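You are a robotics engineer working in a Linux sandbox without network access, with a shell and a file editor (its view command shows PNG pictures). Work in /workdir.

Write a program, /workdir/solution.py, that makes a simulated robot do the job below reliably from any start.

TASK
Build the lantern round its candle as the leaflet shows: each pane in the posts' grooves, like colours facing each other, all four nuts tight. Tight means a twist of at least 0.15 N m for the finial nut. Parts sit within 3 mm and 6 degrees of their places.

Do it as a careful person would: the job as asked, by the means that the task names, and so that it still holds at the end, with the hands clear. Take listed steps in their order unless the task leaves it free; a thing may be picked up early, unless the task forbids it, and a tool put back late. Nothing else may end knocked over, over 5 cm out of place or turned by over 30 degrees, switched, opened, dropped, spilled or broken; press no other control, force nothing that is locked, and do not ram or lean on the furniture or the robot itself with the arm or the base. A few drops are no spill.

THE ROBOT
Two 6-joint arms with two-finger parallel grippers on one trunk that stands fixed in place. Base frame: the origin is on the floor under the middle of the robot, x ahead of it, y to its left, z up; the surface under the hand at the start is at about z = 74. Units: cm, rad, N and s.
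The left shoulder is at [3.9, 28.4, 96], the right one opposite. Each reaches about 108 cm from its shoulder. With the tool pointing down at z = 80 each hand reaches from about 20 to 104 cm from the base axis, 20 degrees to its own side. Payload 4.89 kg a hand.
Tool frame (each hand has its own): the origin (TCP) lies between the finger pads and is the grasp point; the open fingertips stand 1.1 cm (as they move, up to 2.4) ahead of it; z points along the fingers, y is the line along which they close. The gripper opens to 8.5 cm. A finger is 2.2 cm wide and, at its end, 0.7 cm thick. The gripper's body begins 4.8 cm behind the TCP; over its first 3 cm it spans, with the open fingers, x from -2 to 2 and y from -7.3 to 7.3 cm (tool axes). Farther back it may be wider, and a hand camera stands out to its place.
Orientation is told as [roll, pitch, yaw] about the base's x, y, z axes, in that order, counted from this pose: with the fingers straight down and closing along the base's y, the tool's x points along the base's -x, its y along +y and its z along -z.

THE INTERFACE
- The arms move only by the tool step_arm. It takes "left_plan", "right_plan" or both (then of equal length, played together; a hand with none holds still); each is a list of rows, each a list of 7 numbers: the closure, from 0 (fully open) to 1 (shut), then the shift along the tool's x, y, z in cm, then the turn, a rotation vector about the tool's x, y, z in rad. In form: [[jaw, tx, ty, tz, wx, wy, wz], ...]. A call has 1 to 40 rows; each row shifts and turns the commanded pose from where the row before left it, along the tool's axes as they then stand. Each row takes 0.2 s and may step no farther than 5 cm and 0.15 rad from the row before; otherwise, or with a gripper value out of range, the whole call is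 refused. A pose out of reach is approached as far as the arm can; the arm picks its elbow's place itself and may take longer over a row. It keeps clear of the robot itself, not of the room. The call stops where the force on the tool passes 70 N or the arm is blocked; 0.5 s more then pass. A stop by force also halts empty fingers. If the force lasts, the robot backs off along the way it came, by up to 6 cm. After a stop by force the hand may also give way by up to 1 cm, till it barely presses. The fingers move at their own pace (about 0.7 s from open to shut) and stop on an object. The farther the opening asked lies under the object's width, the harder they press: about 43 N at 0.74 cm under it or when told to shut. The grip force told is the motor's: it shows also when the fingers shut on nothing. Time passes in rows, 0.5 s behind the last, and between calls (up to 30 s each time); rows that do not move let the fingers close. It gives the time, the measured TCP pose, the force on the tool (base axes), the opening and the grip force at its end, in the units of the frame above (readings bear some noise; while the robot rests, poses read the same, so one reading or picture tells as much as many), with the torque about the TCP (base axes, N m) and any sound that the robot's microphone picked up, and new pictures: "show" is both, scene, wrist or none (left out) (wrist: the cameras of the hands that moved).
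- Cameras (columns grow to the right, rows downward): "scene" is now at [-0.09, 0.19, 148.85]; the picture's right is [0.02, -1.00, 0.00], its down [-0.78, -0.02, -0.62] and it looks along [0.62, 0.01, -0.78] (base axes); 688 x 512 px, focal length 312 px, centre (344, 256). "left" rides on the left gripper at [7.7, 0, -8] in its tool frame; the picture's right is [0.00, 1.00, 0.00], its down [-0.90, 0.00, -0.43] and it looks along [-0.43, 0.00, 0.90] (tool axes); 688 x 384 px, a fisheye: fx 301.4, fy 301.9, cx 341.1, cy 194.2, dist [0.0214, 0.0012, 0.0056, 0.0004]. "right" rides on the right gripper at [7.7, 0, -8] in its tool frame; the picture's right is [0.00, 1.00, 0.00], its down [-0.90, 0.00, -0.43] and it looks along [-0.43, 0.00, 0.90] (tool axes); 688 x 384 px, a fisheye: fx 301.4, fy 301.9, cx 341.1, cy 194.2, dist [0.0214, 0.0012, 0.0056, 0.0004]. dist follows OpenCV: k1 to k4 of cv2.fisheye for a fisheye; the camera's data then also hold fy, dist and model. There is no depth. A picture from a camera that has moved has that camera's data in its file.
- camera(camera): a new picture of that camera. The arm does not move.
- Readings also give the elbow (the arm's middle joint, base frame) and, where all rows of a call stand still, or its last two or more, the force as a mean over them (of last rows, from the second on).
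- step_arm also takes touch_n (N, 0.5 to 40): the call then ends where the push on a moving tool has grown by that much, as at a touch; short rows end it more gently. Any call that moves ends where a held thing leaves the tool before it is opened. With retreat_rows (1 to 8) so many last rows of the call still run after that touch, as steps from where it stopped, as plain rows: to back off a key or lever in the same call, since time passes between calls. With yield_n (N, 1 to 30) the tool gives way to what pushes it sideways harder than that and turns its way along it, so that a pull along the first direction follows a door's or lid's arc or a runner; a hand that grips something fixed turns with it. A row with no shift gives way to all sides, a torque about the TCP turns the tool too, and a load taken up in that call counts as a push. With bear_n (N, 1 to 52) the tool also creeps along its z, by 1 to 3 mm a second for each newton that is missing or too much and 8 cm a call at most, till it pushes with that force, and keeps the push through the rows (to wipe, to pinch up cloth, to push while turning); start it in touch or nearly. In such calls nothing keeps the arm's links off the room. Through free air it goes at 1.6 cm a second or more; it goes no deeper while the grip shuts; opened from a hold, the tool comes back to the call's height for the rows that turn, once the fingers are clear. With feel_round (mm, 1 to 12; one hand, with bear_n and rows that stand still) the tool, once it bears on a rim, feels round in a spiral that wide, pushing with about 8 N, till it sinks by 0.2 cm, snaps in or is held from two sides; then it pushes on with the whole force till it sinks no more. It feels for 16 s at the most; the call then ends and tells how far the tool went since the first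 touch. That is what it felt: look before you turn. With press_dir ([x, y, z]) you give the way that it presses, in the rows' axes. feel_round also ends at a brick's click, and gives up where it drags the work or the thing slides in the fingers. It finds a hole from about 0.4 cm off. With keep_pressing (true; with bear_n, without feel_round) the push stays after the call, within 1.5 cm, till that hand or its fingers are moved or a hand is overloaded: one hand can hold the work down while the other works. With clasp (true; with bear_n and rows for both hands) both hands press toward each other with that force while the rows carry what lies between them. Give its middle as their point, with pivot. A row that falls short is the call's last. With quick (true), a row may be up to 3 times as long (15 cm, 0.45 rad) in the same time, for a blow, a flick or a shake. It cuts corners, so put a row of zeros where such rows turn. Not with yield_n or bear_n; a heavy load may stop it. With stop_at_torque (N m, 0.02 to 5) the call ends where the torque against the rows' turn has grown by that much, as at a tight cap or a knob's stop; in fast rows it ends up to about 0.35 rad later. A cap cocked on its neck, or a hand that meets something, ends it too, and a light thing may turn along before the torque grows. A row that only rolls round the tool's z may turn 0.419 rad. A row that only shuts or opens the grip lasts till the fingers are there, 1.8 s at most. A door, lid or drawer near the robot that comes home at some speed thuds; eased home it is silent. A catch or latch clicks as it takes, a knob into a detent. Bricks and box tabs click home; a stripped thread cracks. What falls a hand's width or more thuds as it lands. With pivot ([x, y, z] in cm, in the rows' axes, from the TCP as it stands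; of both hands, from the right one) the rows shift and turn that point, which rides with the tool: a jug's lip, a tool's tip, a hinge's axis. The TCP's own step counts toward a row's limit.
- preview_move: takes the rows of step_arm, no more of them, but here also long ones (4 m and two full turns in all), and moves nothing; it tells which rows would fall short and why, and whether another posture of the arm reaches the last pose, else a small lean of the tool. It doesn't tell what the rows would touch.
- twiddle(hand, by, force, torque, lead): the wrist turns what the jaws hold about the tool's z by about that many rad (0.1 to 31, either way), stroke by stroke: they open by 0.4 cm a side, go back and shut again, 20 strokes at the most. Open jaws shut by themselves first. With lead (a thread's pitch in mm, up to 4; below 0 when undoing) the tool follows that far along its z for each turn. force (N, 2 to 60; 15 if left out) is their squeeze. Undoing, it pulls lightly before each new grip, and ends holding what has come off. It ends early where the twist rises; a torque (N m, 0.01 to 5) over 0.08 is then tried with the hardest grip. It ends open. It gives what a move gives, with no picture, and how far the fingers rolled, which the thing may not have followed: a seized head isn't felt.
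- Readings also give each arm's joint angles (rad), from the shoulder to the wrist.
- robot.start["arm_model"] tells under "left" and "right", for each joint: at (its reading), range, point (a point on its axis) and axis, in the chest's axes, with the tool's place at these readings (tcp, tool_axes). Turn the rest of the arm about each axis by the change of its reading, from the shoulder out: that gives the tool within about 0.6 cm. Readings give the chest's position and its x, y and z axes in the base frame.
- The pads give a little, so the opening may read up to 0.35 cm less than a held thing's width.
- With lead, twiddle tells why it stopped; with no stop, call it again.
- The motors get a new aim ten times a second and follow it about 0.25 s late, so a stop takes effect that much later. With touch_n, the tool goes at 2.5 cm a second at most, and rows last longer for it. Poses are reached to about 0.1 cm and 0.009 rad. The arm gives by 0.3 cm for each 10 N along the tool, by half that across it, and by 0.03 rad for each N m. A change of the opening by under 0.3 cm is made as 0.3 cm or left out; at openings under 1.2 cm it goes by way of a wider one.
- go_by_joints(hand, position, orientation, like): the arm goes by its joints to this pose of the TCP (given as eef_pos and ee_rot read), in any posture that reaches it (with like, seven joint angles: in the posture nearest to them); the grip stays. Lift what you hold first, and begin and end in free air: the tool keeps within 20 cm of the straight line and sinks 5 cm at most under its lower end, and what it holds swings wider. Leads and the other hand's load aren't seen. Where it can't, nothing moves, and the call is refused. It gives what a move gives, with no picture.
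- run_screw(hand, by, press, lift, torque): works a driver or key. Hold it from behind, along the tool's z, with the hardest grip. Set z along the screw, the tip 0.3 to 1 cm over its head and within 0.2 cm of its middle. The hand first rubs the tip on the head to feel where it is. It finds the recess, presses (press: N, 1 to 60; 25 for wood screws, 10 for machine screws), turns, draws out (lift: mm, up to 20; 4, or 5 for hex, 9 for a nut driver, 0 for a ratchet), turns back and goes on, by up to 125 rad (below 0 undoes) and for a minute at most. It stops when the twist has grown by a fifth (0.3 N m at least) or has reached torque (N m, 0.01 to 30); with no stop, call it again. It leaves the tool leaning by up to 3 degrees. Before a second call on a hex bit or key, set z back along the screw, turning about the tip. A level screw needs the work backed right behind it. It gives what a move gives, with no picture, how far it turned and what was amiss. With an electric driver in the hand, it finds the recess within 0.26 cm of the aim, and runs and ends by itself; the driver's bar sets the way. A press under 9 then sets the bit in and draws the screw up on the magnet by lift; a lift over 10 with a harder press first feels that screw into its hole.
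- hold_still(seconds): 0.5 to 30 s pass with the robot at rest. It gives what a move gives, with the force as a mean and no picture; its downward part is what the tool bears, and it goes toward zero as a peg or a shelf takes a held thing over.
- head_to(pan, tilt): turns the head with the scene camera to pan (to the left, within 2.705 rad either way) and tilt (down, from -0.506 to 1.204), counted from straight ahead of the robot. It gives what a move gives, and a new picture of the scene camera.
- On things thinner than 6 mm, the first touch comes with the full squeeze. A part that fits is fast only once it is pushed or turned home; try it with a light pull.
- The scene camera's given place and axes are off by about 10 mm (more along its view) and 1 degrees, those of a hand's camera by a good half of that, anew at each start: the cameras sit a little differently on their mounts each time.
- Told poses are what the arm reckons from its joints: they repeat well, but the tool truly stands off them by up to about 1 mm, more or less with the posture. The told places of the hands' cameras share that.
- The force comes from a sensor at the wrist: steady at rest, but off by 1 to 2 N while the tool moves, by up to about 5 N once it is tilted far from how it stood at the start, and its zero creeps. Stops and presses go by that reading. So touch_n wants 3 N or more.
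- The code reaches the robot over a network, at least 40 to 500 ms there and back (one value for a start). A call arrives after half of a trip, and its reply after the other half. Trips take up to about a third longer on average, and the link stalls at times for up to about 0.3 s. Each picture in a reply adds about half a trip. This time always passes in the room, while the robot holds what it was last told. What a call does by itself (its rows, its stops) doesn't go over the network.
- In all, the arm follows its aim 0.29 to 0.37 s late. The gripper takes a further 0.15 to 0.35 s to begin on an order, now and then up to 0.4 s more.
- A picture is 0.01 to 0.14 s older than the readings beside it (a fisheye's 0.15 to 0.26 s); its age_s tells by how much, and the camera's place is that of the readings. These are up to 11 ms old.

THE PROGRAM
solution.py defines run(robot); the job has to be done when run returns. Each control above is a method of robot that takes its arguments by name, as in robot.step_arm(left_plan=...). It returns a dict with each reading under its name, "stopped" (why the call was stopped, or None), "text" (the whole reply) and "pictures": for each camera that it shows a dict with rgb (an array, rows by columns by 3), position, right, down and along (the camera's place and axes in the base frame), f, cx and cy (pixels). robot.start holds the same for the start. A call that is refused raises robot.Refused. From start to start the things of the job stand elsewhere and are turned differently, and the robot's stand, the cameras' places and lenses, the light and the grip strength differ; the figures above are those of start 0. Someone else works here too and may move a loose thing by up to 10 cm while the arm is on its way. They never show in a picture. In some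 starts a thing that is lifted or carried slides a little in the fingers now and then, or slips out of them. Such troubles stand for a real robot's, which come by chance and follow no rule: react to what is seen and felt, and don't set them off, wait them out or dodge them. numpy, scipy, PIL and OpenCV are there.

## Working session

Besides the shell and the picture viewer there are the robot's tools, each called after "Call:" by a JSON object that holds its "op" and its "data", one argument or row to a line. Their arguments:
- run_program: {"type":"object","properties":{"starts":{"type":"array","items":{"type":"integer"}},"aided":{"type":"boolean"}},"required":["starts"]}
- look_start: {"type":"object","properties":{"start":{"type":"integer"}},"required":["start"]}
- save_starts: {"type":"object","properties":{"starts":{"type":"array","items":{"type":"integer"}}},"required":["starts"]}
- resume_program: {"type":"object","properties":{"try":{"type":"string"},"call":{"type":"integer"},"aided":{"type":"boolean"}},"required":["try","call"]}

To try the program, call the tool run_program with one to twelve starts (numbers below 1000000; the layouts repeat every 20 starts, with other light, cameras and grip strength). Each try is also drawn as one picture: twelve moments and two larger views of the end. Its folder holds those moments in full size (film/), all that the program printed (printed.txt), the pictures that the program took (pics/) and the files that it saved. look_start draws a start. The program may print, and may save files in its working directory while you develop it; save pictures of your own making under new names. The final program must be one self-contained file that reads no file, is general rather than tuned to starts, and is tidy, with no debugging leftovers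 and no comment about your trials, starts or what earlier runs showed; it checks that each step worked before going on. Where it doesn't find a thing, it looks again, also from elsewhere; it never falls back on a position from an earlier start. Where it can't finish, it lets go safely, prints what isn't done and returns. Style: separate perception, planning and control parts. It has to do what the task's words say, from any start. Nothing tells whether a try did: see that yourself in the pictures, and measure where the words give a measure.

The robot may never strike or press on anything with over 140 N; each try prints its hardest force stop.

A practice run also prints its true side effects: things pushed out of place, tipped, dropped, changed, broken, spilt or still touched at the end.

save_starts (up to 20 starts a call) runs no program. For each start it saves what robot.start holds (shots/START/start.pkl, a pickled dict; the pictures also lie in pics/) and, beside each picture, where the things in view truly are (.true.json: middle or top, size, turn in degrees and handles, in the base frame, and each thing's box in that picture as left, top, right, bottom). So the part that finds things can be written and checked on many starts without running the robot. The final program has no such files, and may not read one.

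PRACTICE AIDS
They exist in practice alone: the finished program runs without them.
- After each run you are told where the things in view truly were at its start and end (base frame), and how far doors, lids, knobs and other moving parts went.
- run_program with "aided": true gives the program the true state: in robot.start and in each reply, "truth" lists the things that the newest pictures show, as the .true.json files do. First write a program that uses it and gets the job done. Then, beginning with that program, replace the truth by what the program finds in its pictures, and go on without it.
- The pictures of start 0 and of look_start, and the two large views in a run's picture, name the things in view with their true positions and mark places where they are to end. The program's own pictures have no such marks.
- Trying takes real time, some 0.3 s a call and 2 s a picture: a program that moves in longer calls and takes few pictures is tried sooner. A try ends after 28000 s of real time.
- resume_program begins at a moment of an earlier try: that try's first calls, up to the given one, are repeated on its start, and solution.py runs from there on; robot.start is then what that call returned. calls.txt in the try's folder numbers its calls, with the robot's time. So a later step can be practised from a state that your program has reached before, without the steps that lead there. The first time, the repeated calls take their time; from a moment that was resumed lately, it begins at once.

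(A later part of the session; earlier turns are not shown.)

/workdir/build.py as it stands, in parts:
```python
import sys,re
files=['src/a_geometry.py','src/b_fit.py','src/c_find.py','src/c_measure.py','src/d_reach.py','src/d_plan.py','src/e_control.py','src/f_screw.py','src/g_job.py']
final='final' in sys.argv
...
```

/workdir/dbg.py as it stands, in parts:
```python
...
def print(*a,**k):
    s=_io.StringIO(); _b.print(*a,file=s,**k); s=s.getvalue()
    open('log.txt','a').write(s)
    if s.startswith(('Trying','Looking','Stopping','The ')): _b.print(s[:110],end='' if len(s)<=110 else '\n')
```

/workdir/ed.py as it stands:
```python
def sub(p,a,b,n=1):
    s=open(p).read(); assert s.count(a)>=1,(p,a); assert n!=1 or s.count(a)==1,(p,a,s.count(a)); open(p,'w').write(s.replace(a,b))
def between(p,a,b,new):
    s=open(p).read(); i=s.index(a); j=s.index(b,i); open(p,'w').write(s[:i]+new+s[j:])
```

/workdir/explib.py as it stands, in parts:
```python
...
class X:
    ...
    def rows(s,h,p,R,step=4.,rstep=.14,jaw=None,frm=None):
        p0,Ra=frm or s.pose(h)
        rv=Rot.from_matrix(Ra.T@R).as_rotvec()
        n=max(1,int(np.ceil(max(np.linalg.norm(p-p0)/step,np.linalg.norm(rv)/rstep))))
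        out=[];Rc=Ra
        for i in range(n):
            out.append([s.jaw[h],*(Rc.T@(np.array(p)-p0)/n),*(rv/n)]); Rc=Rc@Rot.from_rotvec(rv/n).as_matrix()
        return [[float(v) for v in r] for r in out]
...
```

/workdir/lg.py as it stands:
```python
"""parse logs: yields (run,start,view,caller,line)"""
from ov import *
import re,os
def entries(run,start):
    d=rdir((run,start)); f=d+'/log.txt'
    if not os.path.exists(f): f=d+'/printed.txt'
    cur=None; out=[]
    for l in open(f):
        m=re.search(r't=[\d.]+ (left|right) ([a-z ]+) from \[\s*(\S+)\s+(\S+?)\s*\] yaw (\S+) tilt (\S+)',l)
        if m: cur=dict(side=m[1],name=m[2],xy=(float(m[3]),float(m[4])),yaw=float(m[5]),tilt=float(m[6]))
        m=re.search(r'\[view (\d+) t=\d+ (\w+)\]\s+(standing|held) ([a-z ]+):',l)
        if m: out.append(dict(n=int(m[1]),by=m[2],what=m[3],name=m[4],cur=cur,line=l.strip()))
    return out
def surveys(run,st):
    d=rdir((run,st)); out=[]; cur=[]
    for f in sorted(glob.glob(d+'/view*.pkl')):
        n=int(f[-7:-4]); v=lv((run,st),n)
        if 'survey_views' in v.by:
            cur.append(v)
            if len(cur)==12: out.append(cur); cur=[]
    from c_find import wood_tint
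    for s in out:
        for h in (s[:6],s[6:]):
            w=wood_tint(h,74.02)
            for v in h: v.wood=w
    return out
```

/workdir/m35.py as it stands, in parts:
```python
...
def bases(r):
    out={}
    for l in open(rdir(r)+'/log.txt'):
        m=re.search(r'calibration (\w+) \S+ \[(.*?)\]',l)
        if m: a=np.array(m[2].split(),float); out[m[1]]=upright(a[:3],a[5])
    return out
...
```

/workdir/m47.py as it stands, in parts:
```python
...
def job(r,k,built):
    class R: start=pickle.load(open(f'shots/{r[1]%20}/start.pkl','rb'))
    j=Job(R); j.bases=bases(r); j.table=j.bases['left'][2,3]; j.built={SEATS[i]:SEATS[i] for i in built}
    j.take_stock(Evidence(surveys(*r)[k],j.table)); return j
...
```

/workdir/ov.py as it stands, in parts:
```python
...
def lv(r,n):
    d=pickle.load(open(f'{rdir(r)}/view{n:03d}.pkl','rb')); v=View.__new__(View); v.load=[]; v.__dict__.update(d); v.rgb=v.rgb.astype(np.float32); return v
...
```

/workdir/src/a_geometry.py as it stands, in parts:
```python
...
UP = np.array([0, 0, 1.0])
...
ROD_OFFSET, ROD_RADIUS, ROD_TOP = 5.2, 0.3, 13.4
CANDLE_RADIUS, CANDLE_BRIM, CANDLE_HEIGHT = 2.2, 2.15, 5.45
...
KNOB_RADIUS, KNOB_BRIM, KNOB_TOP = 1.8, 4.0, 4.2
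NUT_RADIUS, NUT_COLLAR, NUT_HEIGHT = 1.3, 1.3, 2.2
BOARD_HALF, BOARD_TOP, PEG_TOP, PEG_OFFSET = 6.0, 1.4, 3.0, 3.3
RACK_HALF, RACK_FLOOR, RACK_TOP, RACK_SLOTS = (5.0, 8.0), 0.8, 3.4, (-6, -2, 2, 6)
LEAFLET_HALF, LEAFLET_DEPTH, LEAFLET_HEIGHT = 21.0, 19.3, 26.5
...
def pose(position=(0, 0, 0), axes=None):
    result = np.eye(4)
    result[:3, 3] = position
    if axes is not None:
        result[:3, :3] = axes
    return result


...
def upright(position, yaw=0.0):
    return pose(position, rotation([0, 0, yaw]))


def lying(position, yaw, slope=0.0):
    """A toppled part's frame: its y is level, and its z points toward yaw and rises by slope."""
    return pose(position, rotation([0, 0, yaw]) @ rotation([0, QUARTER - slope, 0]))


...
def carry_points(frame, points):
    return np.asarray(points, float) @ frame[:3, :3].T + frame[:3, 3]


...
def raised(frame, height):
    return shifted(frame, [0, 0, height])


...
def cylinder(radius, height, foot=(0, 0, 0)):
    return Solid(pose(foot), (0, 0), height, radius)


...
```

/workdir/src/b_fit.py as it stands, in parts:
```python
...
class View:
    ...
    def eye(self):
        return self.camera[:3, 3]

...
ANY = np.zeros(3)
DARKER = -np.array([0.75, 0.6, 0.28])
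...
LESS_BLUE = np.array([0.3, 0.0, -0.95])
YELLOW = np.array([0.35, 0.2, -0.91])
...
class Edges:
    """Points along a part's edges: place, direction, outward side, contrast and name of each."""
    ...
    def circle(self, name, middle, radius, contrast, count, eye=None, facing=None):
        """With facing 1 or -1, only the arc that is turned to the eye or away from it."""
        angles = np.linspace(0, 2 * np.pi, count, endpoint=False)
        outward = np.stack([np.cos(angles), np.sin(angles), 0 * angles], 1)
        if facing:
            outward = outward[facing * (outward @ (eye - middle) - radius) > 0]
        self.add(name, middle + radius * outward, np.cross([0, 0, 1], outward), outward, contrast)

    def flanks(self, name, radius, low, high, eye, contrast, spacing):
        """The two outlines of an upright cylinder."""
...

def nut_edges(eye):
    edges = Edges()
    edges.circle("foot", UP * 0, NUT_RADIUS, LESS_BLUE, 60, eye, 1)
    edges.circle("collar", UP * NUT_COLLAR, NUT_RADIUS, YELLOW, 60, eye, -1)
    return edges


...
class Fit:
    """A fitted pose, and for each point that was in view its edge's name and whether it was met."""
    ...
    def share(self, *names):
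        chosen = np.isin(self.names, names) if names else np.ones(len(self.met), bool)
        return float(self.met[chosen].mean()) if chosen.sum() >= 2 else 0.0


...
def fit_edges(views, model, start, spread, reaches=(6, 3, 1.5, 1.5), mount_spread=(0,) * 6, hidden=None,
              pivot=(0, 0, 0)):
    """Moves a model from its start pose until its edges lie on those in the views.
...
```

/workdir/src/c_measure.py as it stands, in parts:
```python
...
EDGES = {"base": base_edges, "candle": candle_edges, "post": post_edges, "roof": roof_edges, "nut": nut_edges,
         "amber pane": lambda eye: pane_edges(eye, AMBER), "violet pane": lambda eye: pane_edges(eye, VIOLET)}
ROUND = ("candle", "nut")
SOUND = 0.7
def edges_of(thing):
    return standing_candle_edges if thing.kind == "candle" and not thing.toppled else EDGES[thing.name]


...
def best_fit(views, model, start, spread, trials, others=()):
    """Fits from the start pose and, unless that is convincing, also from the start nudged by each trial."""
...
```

View /workdir/v/a.png

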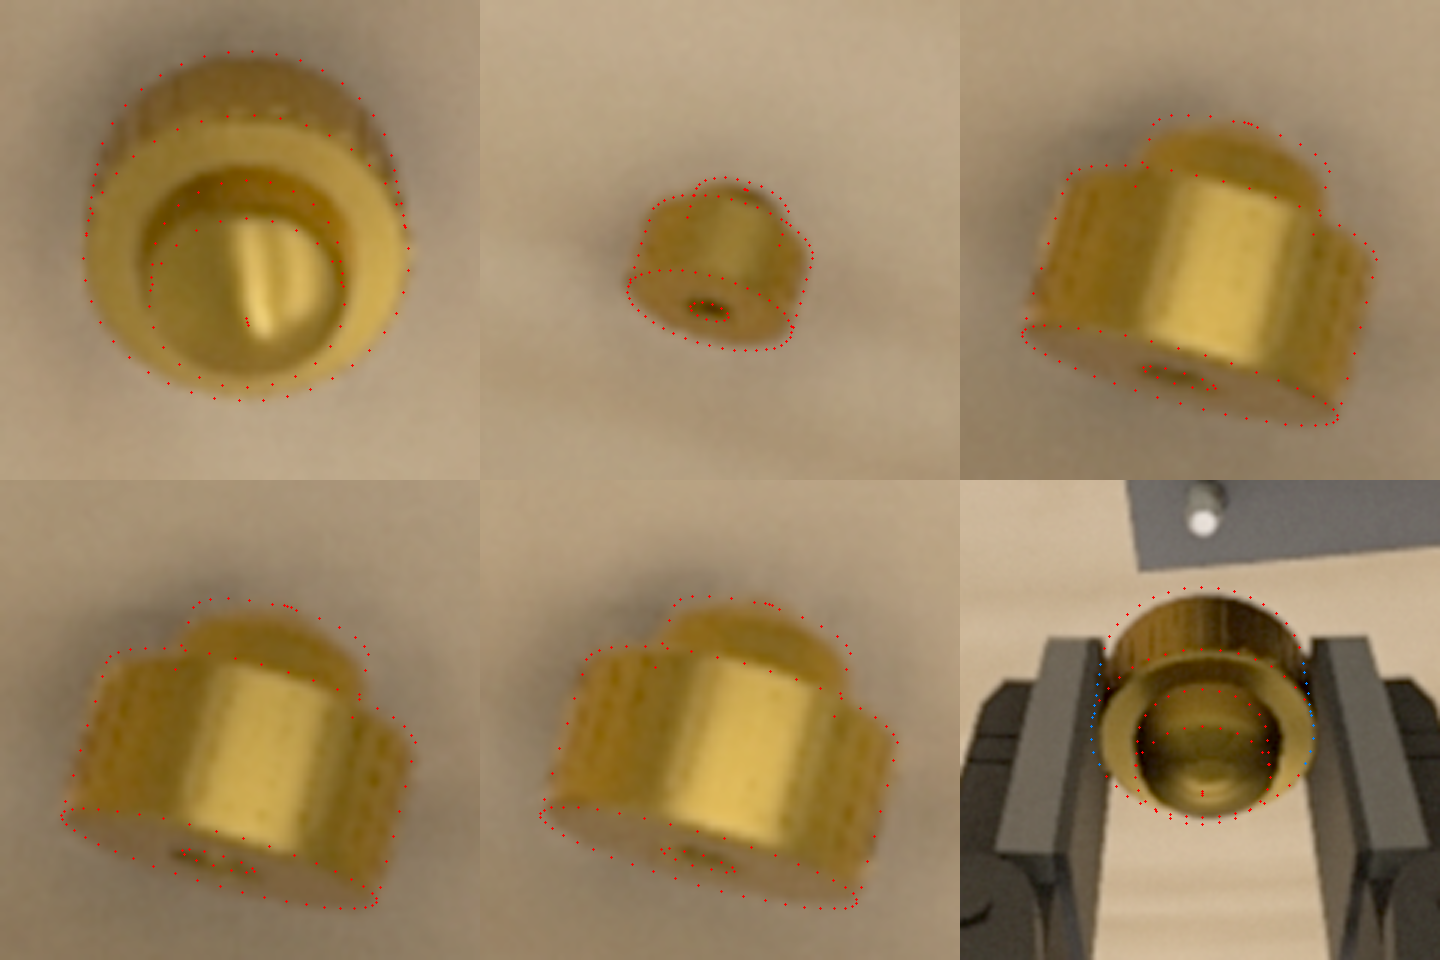

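```bash
cd /workdir && python3 - <<'E'
from ed import *
sub('src/a_geometry.py','NUT_RADIUS, NUT_COLLAR, NUT_HEIGHT = 1.3, 1.3, 2.2\n','NUT_RADIUS, NUT_COLLAR, NUT_HEIGHT = 1.3, 1.3, 2.2\nCAP_RADIUS, CAP_BRIM = 0.82, 1.75\n')
sub('src/b_fit.py','''def nut_edges(eye):
    edges = Edges()
    edges.circle("foot", UP * 0, NUT_RADIUS, LESS_BLUE, 60, eye, 1)
    edges.circle("collar", UP * NUT_COLLAR, NUT_RADIUS, YELLOW, 60, eye, -1)
    return edges
''','''def standing_nut_edges(eye):
    edges = Edges()
    edges.circle("foot", UP * 0, NUT_RADIUS, LESS_BLUE, 60, eye, 1)
    edges.circle("collar", UP * NUT_COLLAR, NUT_RADIUS, YELLOW, 60, eye, -1)
    return edges


def nut_edges(eye):
    """The outline of collar and cap, and the bore if it shows."""
    edges = Edges()
    for height, way in ((0, -1), (NUT_COLLAR, 1)):
        edges.circle("collar", UP * height, NUT_RADIUS, YELLOW, 40, eye, -1 if (eye[2] - height) * way > 0 else 1)
    edges.flanks("flank", NUT_RADIUS, 0, NUT_COLLAR, eye, YELLOW, 0.2)
    edges.circle("cap", UP * CAP_BRIM, CAP_RADIUS, YELLOW, 24, eye, -1 if eye[2] > CAP_BRIM else 1)
    if eye[2] < -0.3 * np.hypot(*eye[:2]):
        edges.circle("bore", UP * 0, ROD_RADIUS, DARKER, 12)
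    collar, cap = (cylinder(radius, height).distance for radius, height in ((NUT_RADIUS, NUT_COLLAR), (CAP_RADIUS, CAP_BRIM)))
    lines = edges.rows[:, :1] + np.linspace(-2, 2, 17)[:, None] * eye / np.linalg.norm(eye)
    outer = (np.minimum(collar(lines), cap(lines)).min(1) > -0.05) | (edges.names == "bore")
    edges.rows, edges.names = edges.rows[outer], edges.names[outer]
    return edges
''')
sub('src/c_measure.py','''    return standing_candle_edges if thing.kind == "candle" and not thing.toppled else EDGES[thing.name]''','''    return STANDING_EDGES[thing.kind] if thing.kind in ROUND and not thing.toppled else EDGES[thing.name]''')
sub('src/c_measure.py','''ROUND = ("candle", "nut")''','''STANDING_EDGES = {"candle": standing_candle_edges, "nut": standing_nut_edges}
ROUND = ("candle", "nut")''')
E
cat > m65.py <<'E'
from m47 import *
import io,contextlib
def fit(views,T,model,spread):
    views=sorted(views,key=lambda v:np.linalg.norm(v.eye-T[:3,3]))[:8]
    return fit_edges(views,model,T,spread,(5,3,1.5,1.5),pivot=1.1*UP)
def test(r,k,built):
    with contextlib.redirect_stdout(io.StringIO()): j=job(r,k,built)
    vs=surveys(*r)[k]
    for n in [t for t in j.loose if t.kind=='nut']:
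        t=time.time()
        a=fit(vs,n.pose,nut_edges,(.4,.4,.1,0.02,0.02,0)); out=[]
        for slope,h in ((0,1.3),(-.68,.98)):
            fs=[fit(vs,lying(n.pose[:3,3]+h*UP,y,slope)@pose(-1.1*UP),nut_edges,(.4,.4,.4,.3,.03,0)) for y in np.arange(8)*np.pi/4]
            b=max(fs,key=Fit.share); out.append('%.2f %s %s'%(b.share(),carry_points(b.pose,1.1*UP),b.pose[:3,2]))
        print(r,k,n.pose[:2,3],'stand %.2f'%a.share(),*out,round(time.time()-t,1))
if __name__=='__main__':
  test((25,26),-1,list(range(13))); test((25,26),-2,list(range(13))); test((25,26),-3,list(range(13))); test((25,26),1,[]); test((25,27),1,list(range(7)))
E
python3 m65.py
```

```text
(25, 26) -1 [ 56.5 -11. ] stand 0.93 0.77 [ 56.119 -11.128  75.224] [-0.997  0.038 -0.074] 0.98 [ 56.333 -11.113  74.907] [-0.738  0.051 -0.673] 1.2
(25, 26) -2 [ 56.75 -11.  ] stand 0.92 0.76 [ 56.187 -11.122  75.247] [-0.999 -0.003  0.039] 0.92 [ 56.359 -11.05   74.929] [-0.737  0.118 -0.665] 1.2
(25, 26) -3 [ 56.5 -11. ] stand 0.89 0.79 [ 56.172 -11.115  75.261] [-0.999  0.03  -0.015] 0.96 [ 56.352 -11.072  74.9  ] [-0.738  0.121 -0.664] 1.2
(25, 26) 1 [ 57.75 -12.5 ] stand 0.91 0.75 [ 58.214 -12.257  74.539] [0.719 0.695 0.022] 0.79 [ 58.178 -12.619  74.235] [ 0.791  0.003 -0.612] 1.2
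(25, 26) 1 [ 42.5  -23.75] stand 0.85 0.90 [ 42.742 -23.754  74.387] [0.786 0.616 0.051] 0.82 [ 42.706 -24.158  74.169] [ 0.699 -0.381 -0.605] 1.1
(25, 26) 1 [77.75 -2.5 ] stand 1.00 0.85 [77.543 -2.841 74.639] [-0.704 -0.707  0.072] 0.88 [78.211 -2.249 74.303] [ 0.644  0.468 -0.606] 1.4
(25, 26) 1 [ 61.25 -30.  ] stand 0.91 0.75 [ 61.216 -29.537  74.49 ] [-0.044  0.998 -0.038] 0.82 [ 61.493 -30.283  74.279] [ 0.567 -0.557 -0.608] 1.2
(25, 27) 1 [ 59.5 -23.5] stand 0.87 0.76 [ 59.634 -23.12   74.355] [0.02  0.998 0.062] 0.82 [ 59.919 -23.686  74.199] [ 0.678 -0.415 -0.607] 1.2
(25, 27) 1 [ 61.5  -14.75] stand 1.00 0.81 [ 62.08  -14.527  74.53 ] [0.699 0.715 0.003] 0.86 [ 62.052 -14.957  74.239] [ 0.778 -0.121 -0.616] 1.2
(25, 27) 1 [65.75 -0.75] stand 1.00 0.80 [65.83  -0.31  74.521] [-0.024  1.    -0.001] 0.85 [65.562 -1.023 74.15 ] [-0.571 -0.443 -0.692] 1.2
(25, 27) 1 [ 71.25 -14.  ] stand 0.98 0.80 [ 71.377 -13.656  74.598] [-0.069  0.992  0.102] 0.84 [ 71.188 -14.499  74.187] [-0.423 -0.609 -0.671] 1.3
```

```bash
cd /workdir && cat > m66.py <<'E'
from lg import *
from c_measure import *
import c_measure,io,contextlib
def mk(foot,zn=5.4,rf=2.05,zf=5.6):
    def m(eye):
        e=Edges()
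        if foot: e.circle("brim",UP*0,2.2,ANY,48,eye,None if eye[2]<-3 else 1)
        e.circle("brim",UP*zn,2.2,ANY,48,eye,1)
        if eye[2]-zf>3: e.circle("brim",UP*zf,rf,ANY,48,eye,-1)
        e.flanks("flank",CANDLE_RADIUS,0,CANDLE_HEIGHT,eye,ANY,0.3)
        return e
    return m
from m35 import bases
truth={14:(47.6,-39.6),21:(56.6,-4.8),22:(52.8,16.5),23:(56.4,-2.1),27:(83.1,-27.1),28:(52.4,20.4),25:(60.3,-8.4),26:(58.6,-24.5)}
for s,t in truth.items():
    B=bases((25,s))
    for e in entries(25,s):
        if e['name']!='candle' or e['what']!='standing': continue
        v=lv((25,s),e['n']); b=B[v.side]
        p=upright([*(e['cur']['xy'] if e['cur'] and e['n']>24 else t),b[2,3]]) if e['by']!='confirm' else raised(b,1.2)
        out=[]
        for m in (standing_candle_edges,candle_edges,mk(1),mk(1,5.45,2.15,5.45)):
            f=best_fit([v],m,p,(.5,.5,0,0,0,0),[]); out.append('%.2f %5.2f %5.2f |'%(f.share(),*(f.pose[:2,3]-(t if e['by']!='confirm' else b[:2,3]))))
        print(s,e['n'],e['by'][:7].ljust(7),*out)
E
python3 m66.py
```

```text
14 24 views_o 0.96 -0.01  0.07 | 0.89  0.01  0.07 | 0.84  0.04  0.07 | 0.90  0.02  0.07 |
14 25 pick_up 0.90 -0.04  0.11 | 0.86  0.01  0.10 | 0.90  0.02  0.11 | 0.91  0.01  0.11 |
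14 27 confirm 0.93 -0.01  0.02 | 0.93  0.01  0.01 | 0.92  0.05  0.02 | 0.93  0.02  0.02 |
21 24 views_o 0.97  0.00  0.08 | 0.96  0.01  0.08 | 0.89  0.05  0.08 | 0.95  0.03  0.08 |
21 25 pick_up 0.81  0.00  0.11 | 0.93  0.05  0.12 | 0.85  0.07  0.11 | 0.83  0.05  0.11 |
21 27 confirm 0.99 -0.02  0.03 | 0.94 -0.01  0.04 | 0.93  0.05  0.03 | 0.98  0.02  0.04 |
22 24 views_o 1.00  0.09  0.04 | 0.98  0.10  0.04 | 0.93  0.14  0.04 | 0.97  0.12  0.04 |
22 25 pick_up 0.93  0.09  0.03 | 0.94  0.14  0.03 | 0.97  0.16  0.03 | 0.93  0.14  0.03 |
22 27 confirm 0.94 -0.04  0.00 | 0.94 -0.01  0.01 | 0.91  0.03  0.01 | 0.95  0.00  0.01 |
23 24 views_o 0.96  0.03  0.07 | 0.95  0.02  0.07 | 0.89  0.07  0.08 | 0.95  0.04  0.08 |
23 25 pick_up 0.83  0.01  0.11 | 0.96  0.05  0.11 | 0.89  0.08  0.11 | 0.90  0.06  0.11 |
23 27 confirm 0.96 -0.04  0.02 | 0.95 -0.02  0.01 | 0.93  0.02  0.01 | 0.97 -0.01  0.01 |
27 24 views_o 0.97 -0.01  0.01 | 0.95  0.01  0.00 | 0.90  0.05 -0.00 | 0.95  0.03  0.00 |
27 25 pick_up 0.86  0.05  0.02 | 0.98  0.07  0.03 | 0.90  0.09  0.02 | 0.97  0.08  0.02 |
27 27 confirm 0.93 -0.04  0.06 | 0.94 -0.03  0.05 | 0.90  0.02  0.05 | 0.94 -0.01  0.05 |
28 24 views_o 1.00  0.11  0.00 | 0.97  0.12  0.01 | 0.87  0.16  0.01 | 0.94  0.14  0.00 |
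28 25 pick_up 0.90  0.12  0.03 | 0.93  0.16  0.03 | 0.95  0.19  0.04 | 0.91  0.17  0.03 |
28 27 confirm 0.96  0.04 -0.03 | 0.97  0.05 -0.03 | 0.91  0.10 -0.02 | 0.98  0.07 -0.02 |
25 24 views_o 0.99 -0.03  0.06 | 0.96 -0.03  0.05 | 0.89  0.02  0.05 | 0.96 -0.00  0.05 |
25 25 pick_up 0.16  0.20  0.14 | 0.26 -0.31  0.09 | 0.22 -0.28  0.06 | 0.22 -0.29  0.08 |
25 38 views_o 0.14  0.17  0.21 | 0.24 -0.01  0.03 | 0.23 -0.01  0.02 | 0.25  0.00  0.03 |
25 39 pick_up 0.94 -5.64 -1.65 | 0.96 -5.62 -1.66 | 0.91 -5.59 -1.68 | 0.96 -5.61 -1.67 |
25 44 confirm 0.90 -0.10  0.14 | 0.74 -0.03  0.11 | 0.77 -0.13  0.14 | 0.78 -0.09  0.14 |
26 24 views_o 0.96  0.06  0.00 | 0.97  0.07 -0.01 | 0.91  0.10 -0.03 | 0.98  0.08 -0.01 |
26 25 pick_up 0.66  0.10  0.01 | 0.98  0.14 -0.00 | 0.91  0.15 -0.02 | 0.95  0.14 -0.01 |
26 38 views_o 0.96  0.08 -0.02 | 0.94  0.08 -0.01 | 0.93  0.11 -0.03 | 0.97  0.10 -0.02 |
26 39 pick_up 0.79  0.09  0.02 | 1.00  0.12  0.01 | 0.89  0.14 -0.01 | 0.97  0.12 -0.00 |
26 42 confirm 0.96 -0.02  0.03 | 0.98 -0.01  0.03 | 0.89  0.04  0.04 | 0.98  0.01  0.04 |
```

```bash
cd /workdir && ls && wc -l src/*.py && cat build.py && cat dbg.py && cat ed.py
```

```text
build.py
cal1.py
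cal2.py
cal4.pkl
cal4b.pkl
col.py
dat.py
dbg.py
ed.py
exp1.py
exp10.py
exp11.py
exp12.py
exp13.py
exp2.py
exp3.py
exp4.py
exp5.py
exp6.py
exp7.py
exp8.py
exp9.py
exphead.py
explib.py
lg.py
m1.py
m10.py
m11.py
m12.py
m13.py
m14.py
m15.py
m16.py
m17.py
m18.py
m19.py
m2.py
m20.py
m21.py
m22.py
m23.py
m24.py
m25.py
m26.py
m27.py
m28.py
m29.py
m3.py
m30.py
m31.py
m32.py
m33.py
m34.py
m35.py
m36.py
m37.py
m38.py
m39.py
m4.py
m40.py
m41.py
m42.py
m43.py
m44.py
m45.py
m46.py
m47.py
m48.py
m49.py
m5.py
m50.py
m51.py
m52.py
m53.py
m54.py
m55.py
m56.py
m57.py
m58.py
m59.py
m6.py
m60.py
m61.py
m62.py
m63.py
m64.py
m65.py
m66.py
m7.py
m8.py
m8x.py
m9.py
mount4.pkl
old
ov.py
pc.py
pics
runs
scenes.pkl
shots
sl.sh
solution.py
src
start0
t.out
t.py
t1.py
t2.py
t_drop.py
t_reach.py
t_twist.py
tmp.pkl
truthtab.py
v
vw.py
   250 src/a_geometry.py
   324 src/b_fit.py
   297 src/c_find.py
   179 src/c_measure.py
   208 src/d_plan.py
    78 src/d_reach.py
   129 src/e_control.py
    77 src/f_screw.py
   495 src/g_job.py
  2037 total
import sys,re
files=['src/a_geometry.py','src/b_fit.py','src/c_find.py','src/c_measure.py','src/d_reach.py','src/d_plan.py','src/e_control.py','src/f_screw.py','src/g_job.py']
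final='final' in sys.argv
if not final: files+=['dbg.py']+sys.argv[1:]
out=[]
for f in files:
    s=open(f).read()
    s=re.sub(r'^from [a-z]_\w+ import \*\n','',s,flags=re.M)
    if final: s=re.sub(r'^.*#DBG\n?','',s,flags=re.M)
    out.append(s.strip('\n'))
open('/workdir/solution.py','w').write('\n\n\n'.join(out)+'\n')
import pickle as _pk, inspect as _in
np.set_printoptions(precision=3,suppress=True,linewidth=170)
_look=Arm.look; _N=[0]
def _look2(self):
    v=_look(self)
    d=dict(v.__dict__); d['rgb']=v.rgb.astype(np.uint8); d['side']=self.side; d['by']=[f.function for f in _in.stack()[1:5]]; d['t']=self.reading['time_s']; d['held']=self.held and (self.held.kind,self.held.pose.copy(),self.held.colour)
    _pk.dump(d,open('view%03d.pkl'%_N[0],'wb'))
    if 'survey_views' not in d['by'] and 'get_bearings' not in d['by']: print('   [view %d t=%.0f %s]'%(_N[0],d['t'],d['by'][d['by'][0]=='view_from']),end='')
    _N[0]+=1
    return v
Arm.look=_look2
import builtins as _b, io as _io
def print(*a,**k):
    s=_io.StringIO(); _b.print(*a,file=s,**k); s=s.getvalue()
    open('log.txt','a').write(s)
    if s.startswith(('Trying','Looking','Stopping','The ')): _b.print(s[:110],end='' if len(s)<=110 else '\n')
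def sub(p,a,b,n=1):
    s=open(p).read(); assert s.count(a)>=1,(p,a); assert n!=1 or s.count(a)==1,(p,a,s.count(a)); open(p,'w').write(s.replace(a,b))
def between(p,a,b,new):
    s=open(p).read(); i=s.index(a); j=s.index(b,i); open(p,'w').write(s[:i]+new+s[j:])
```

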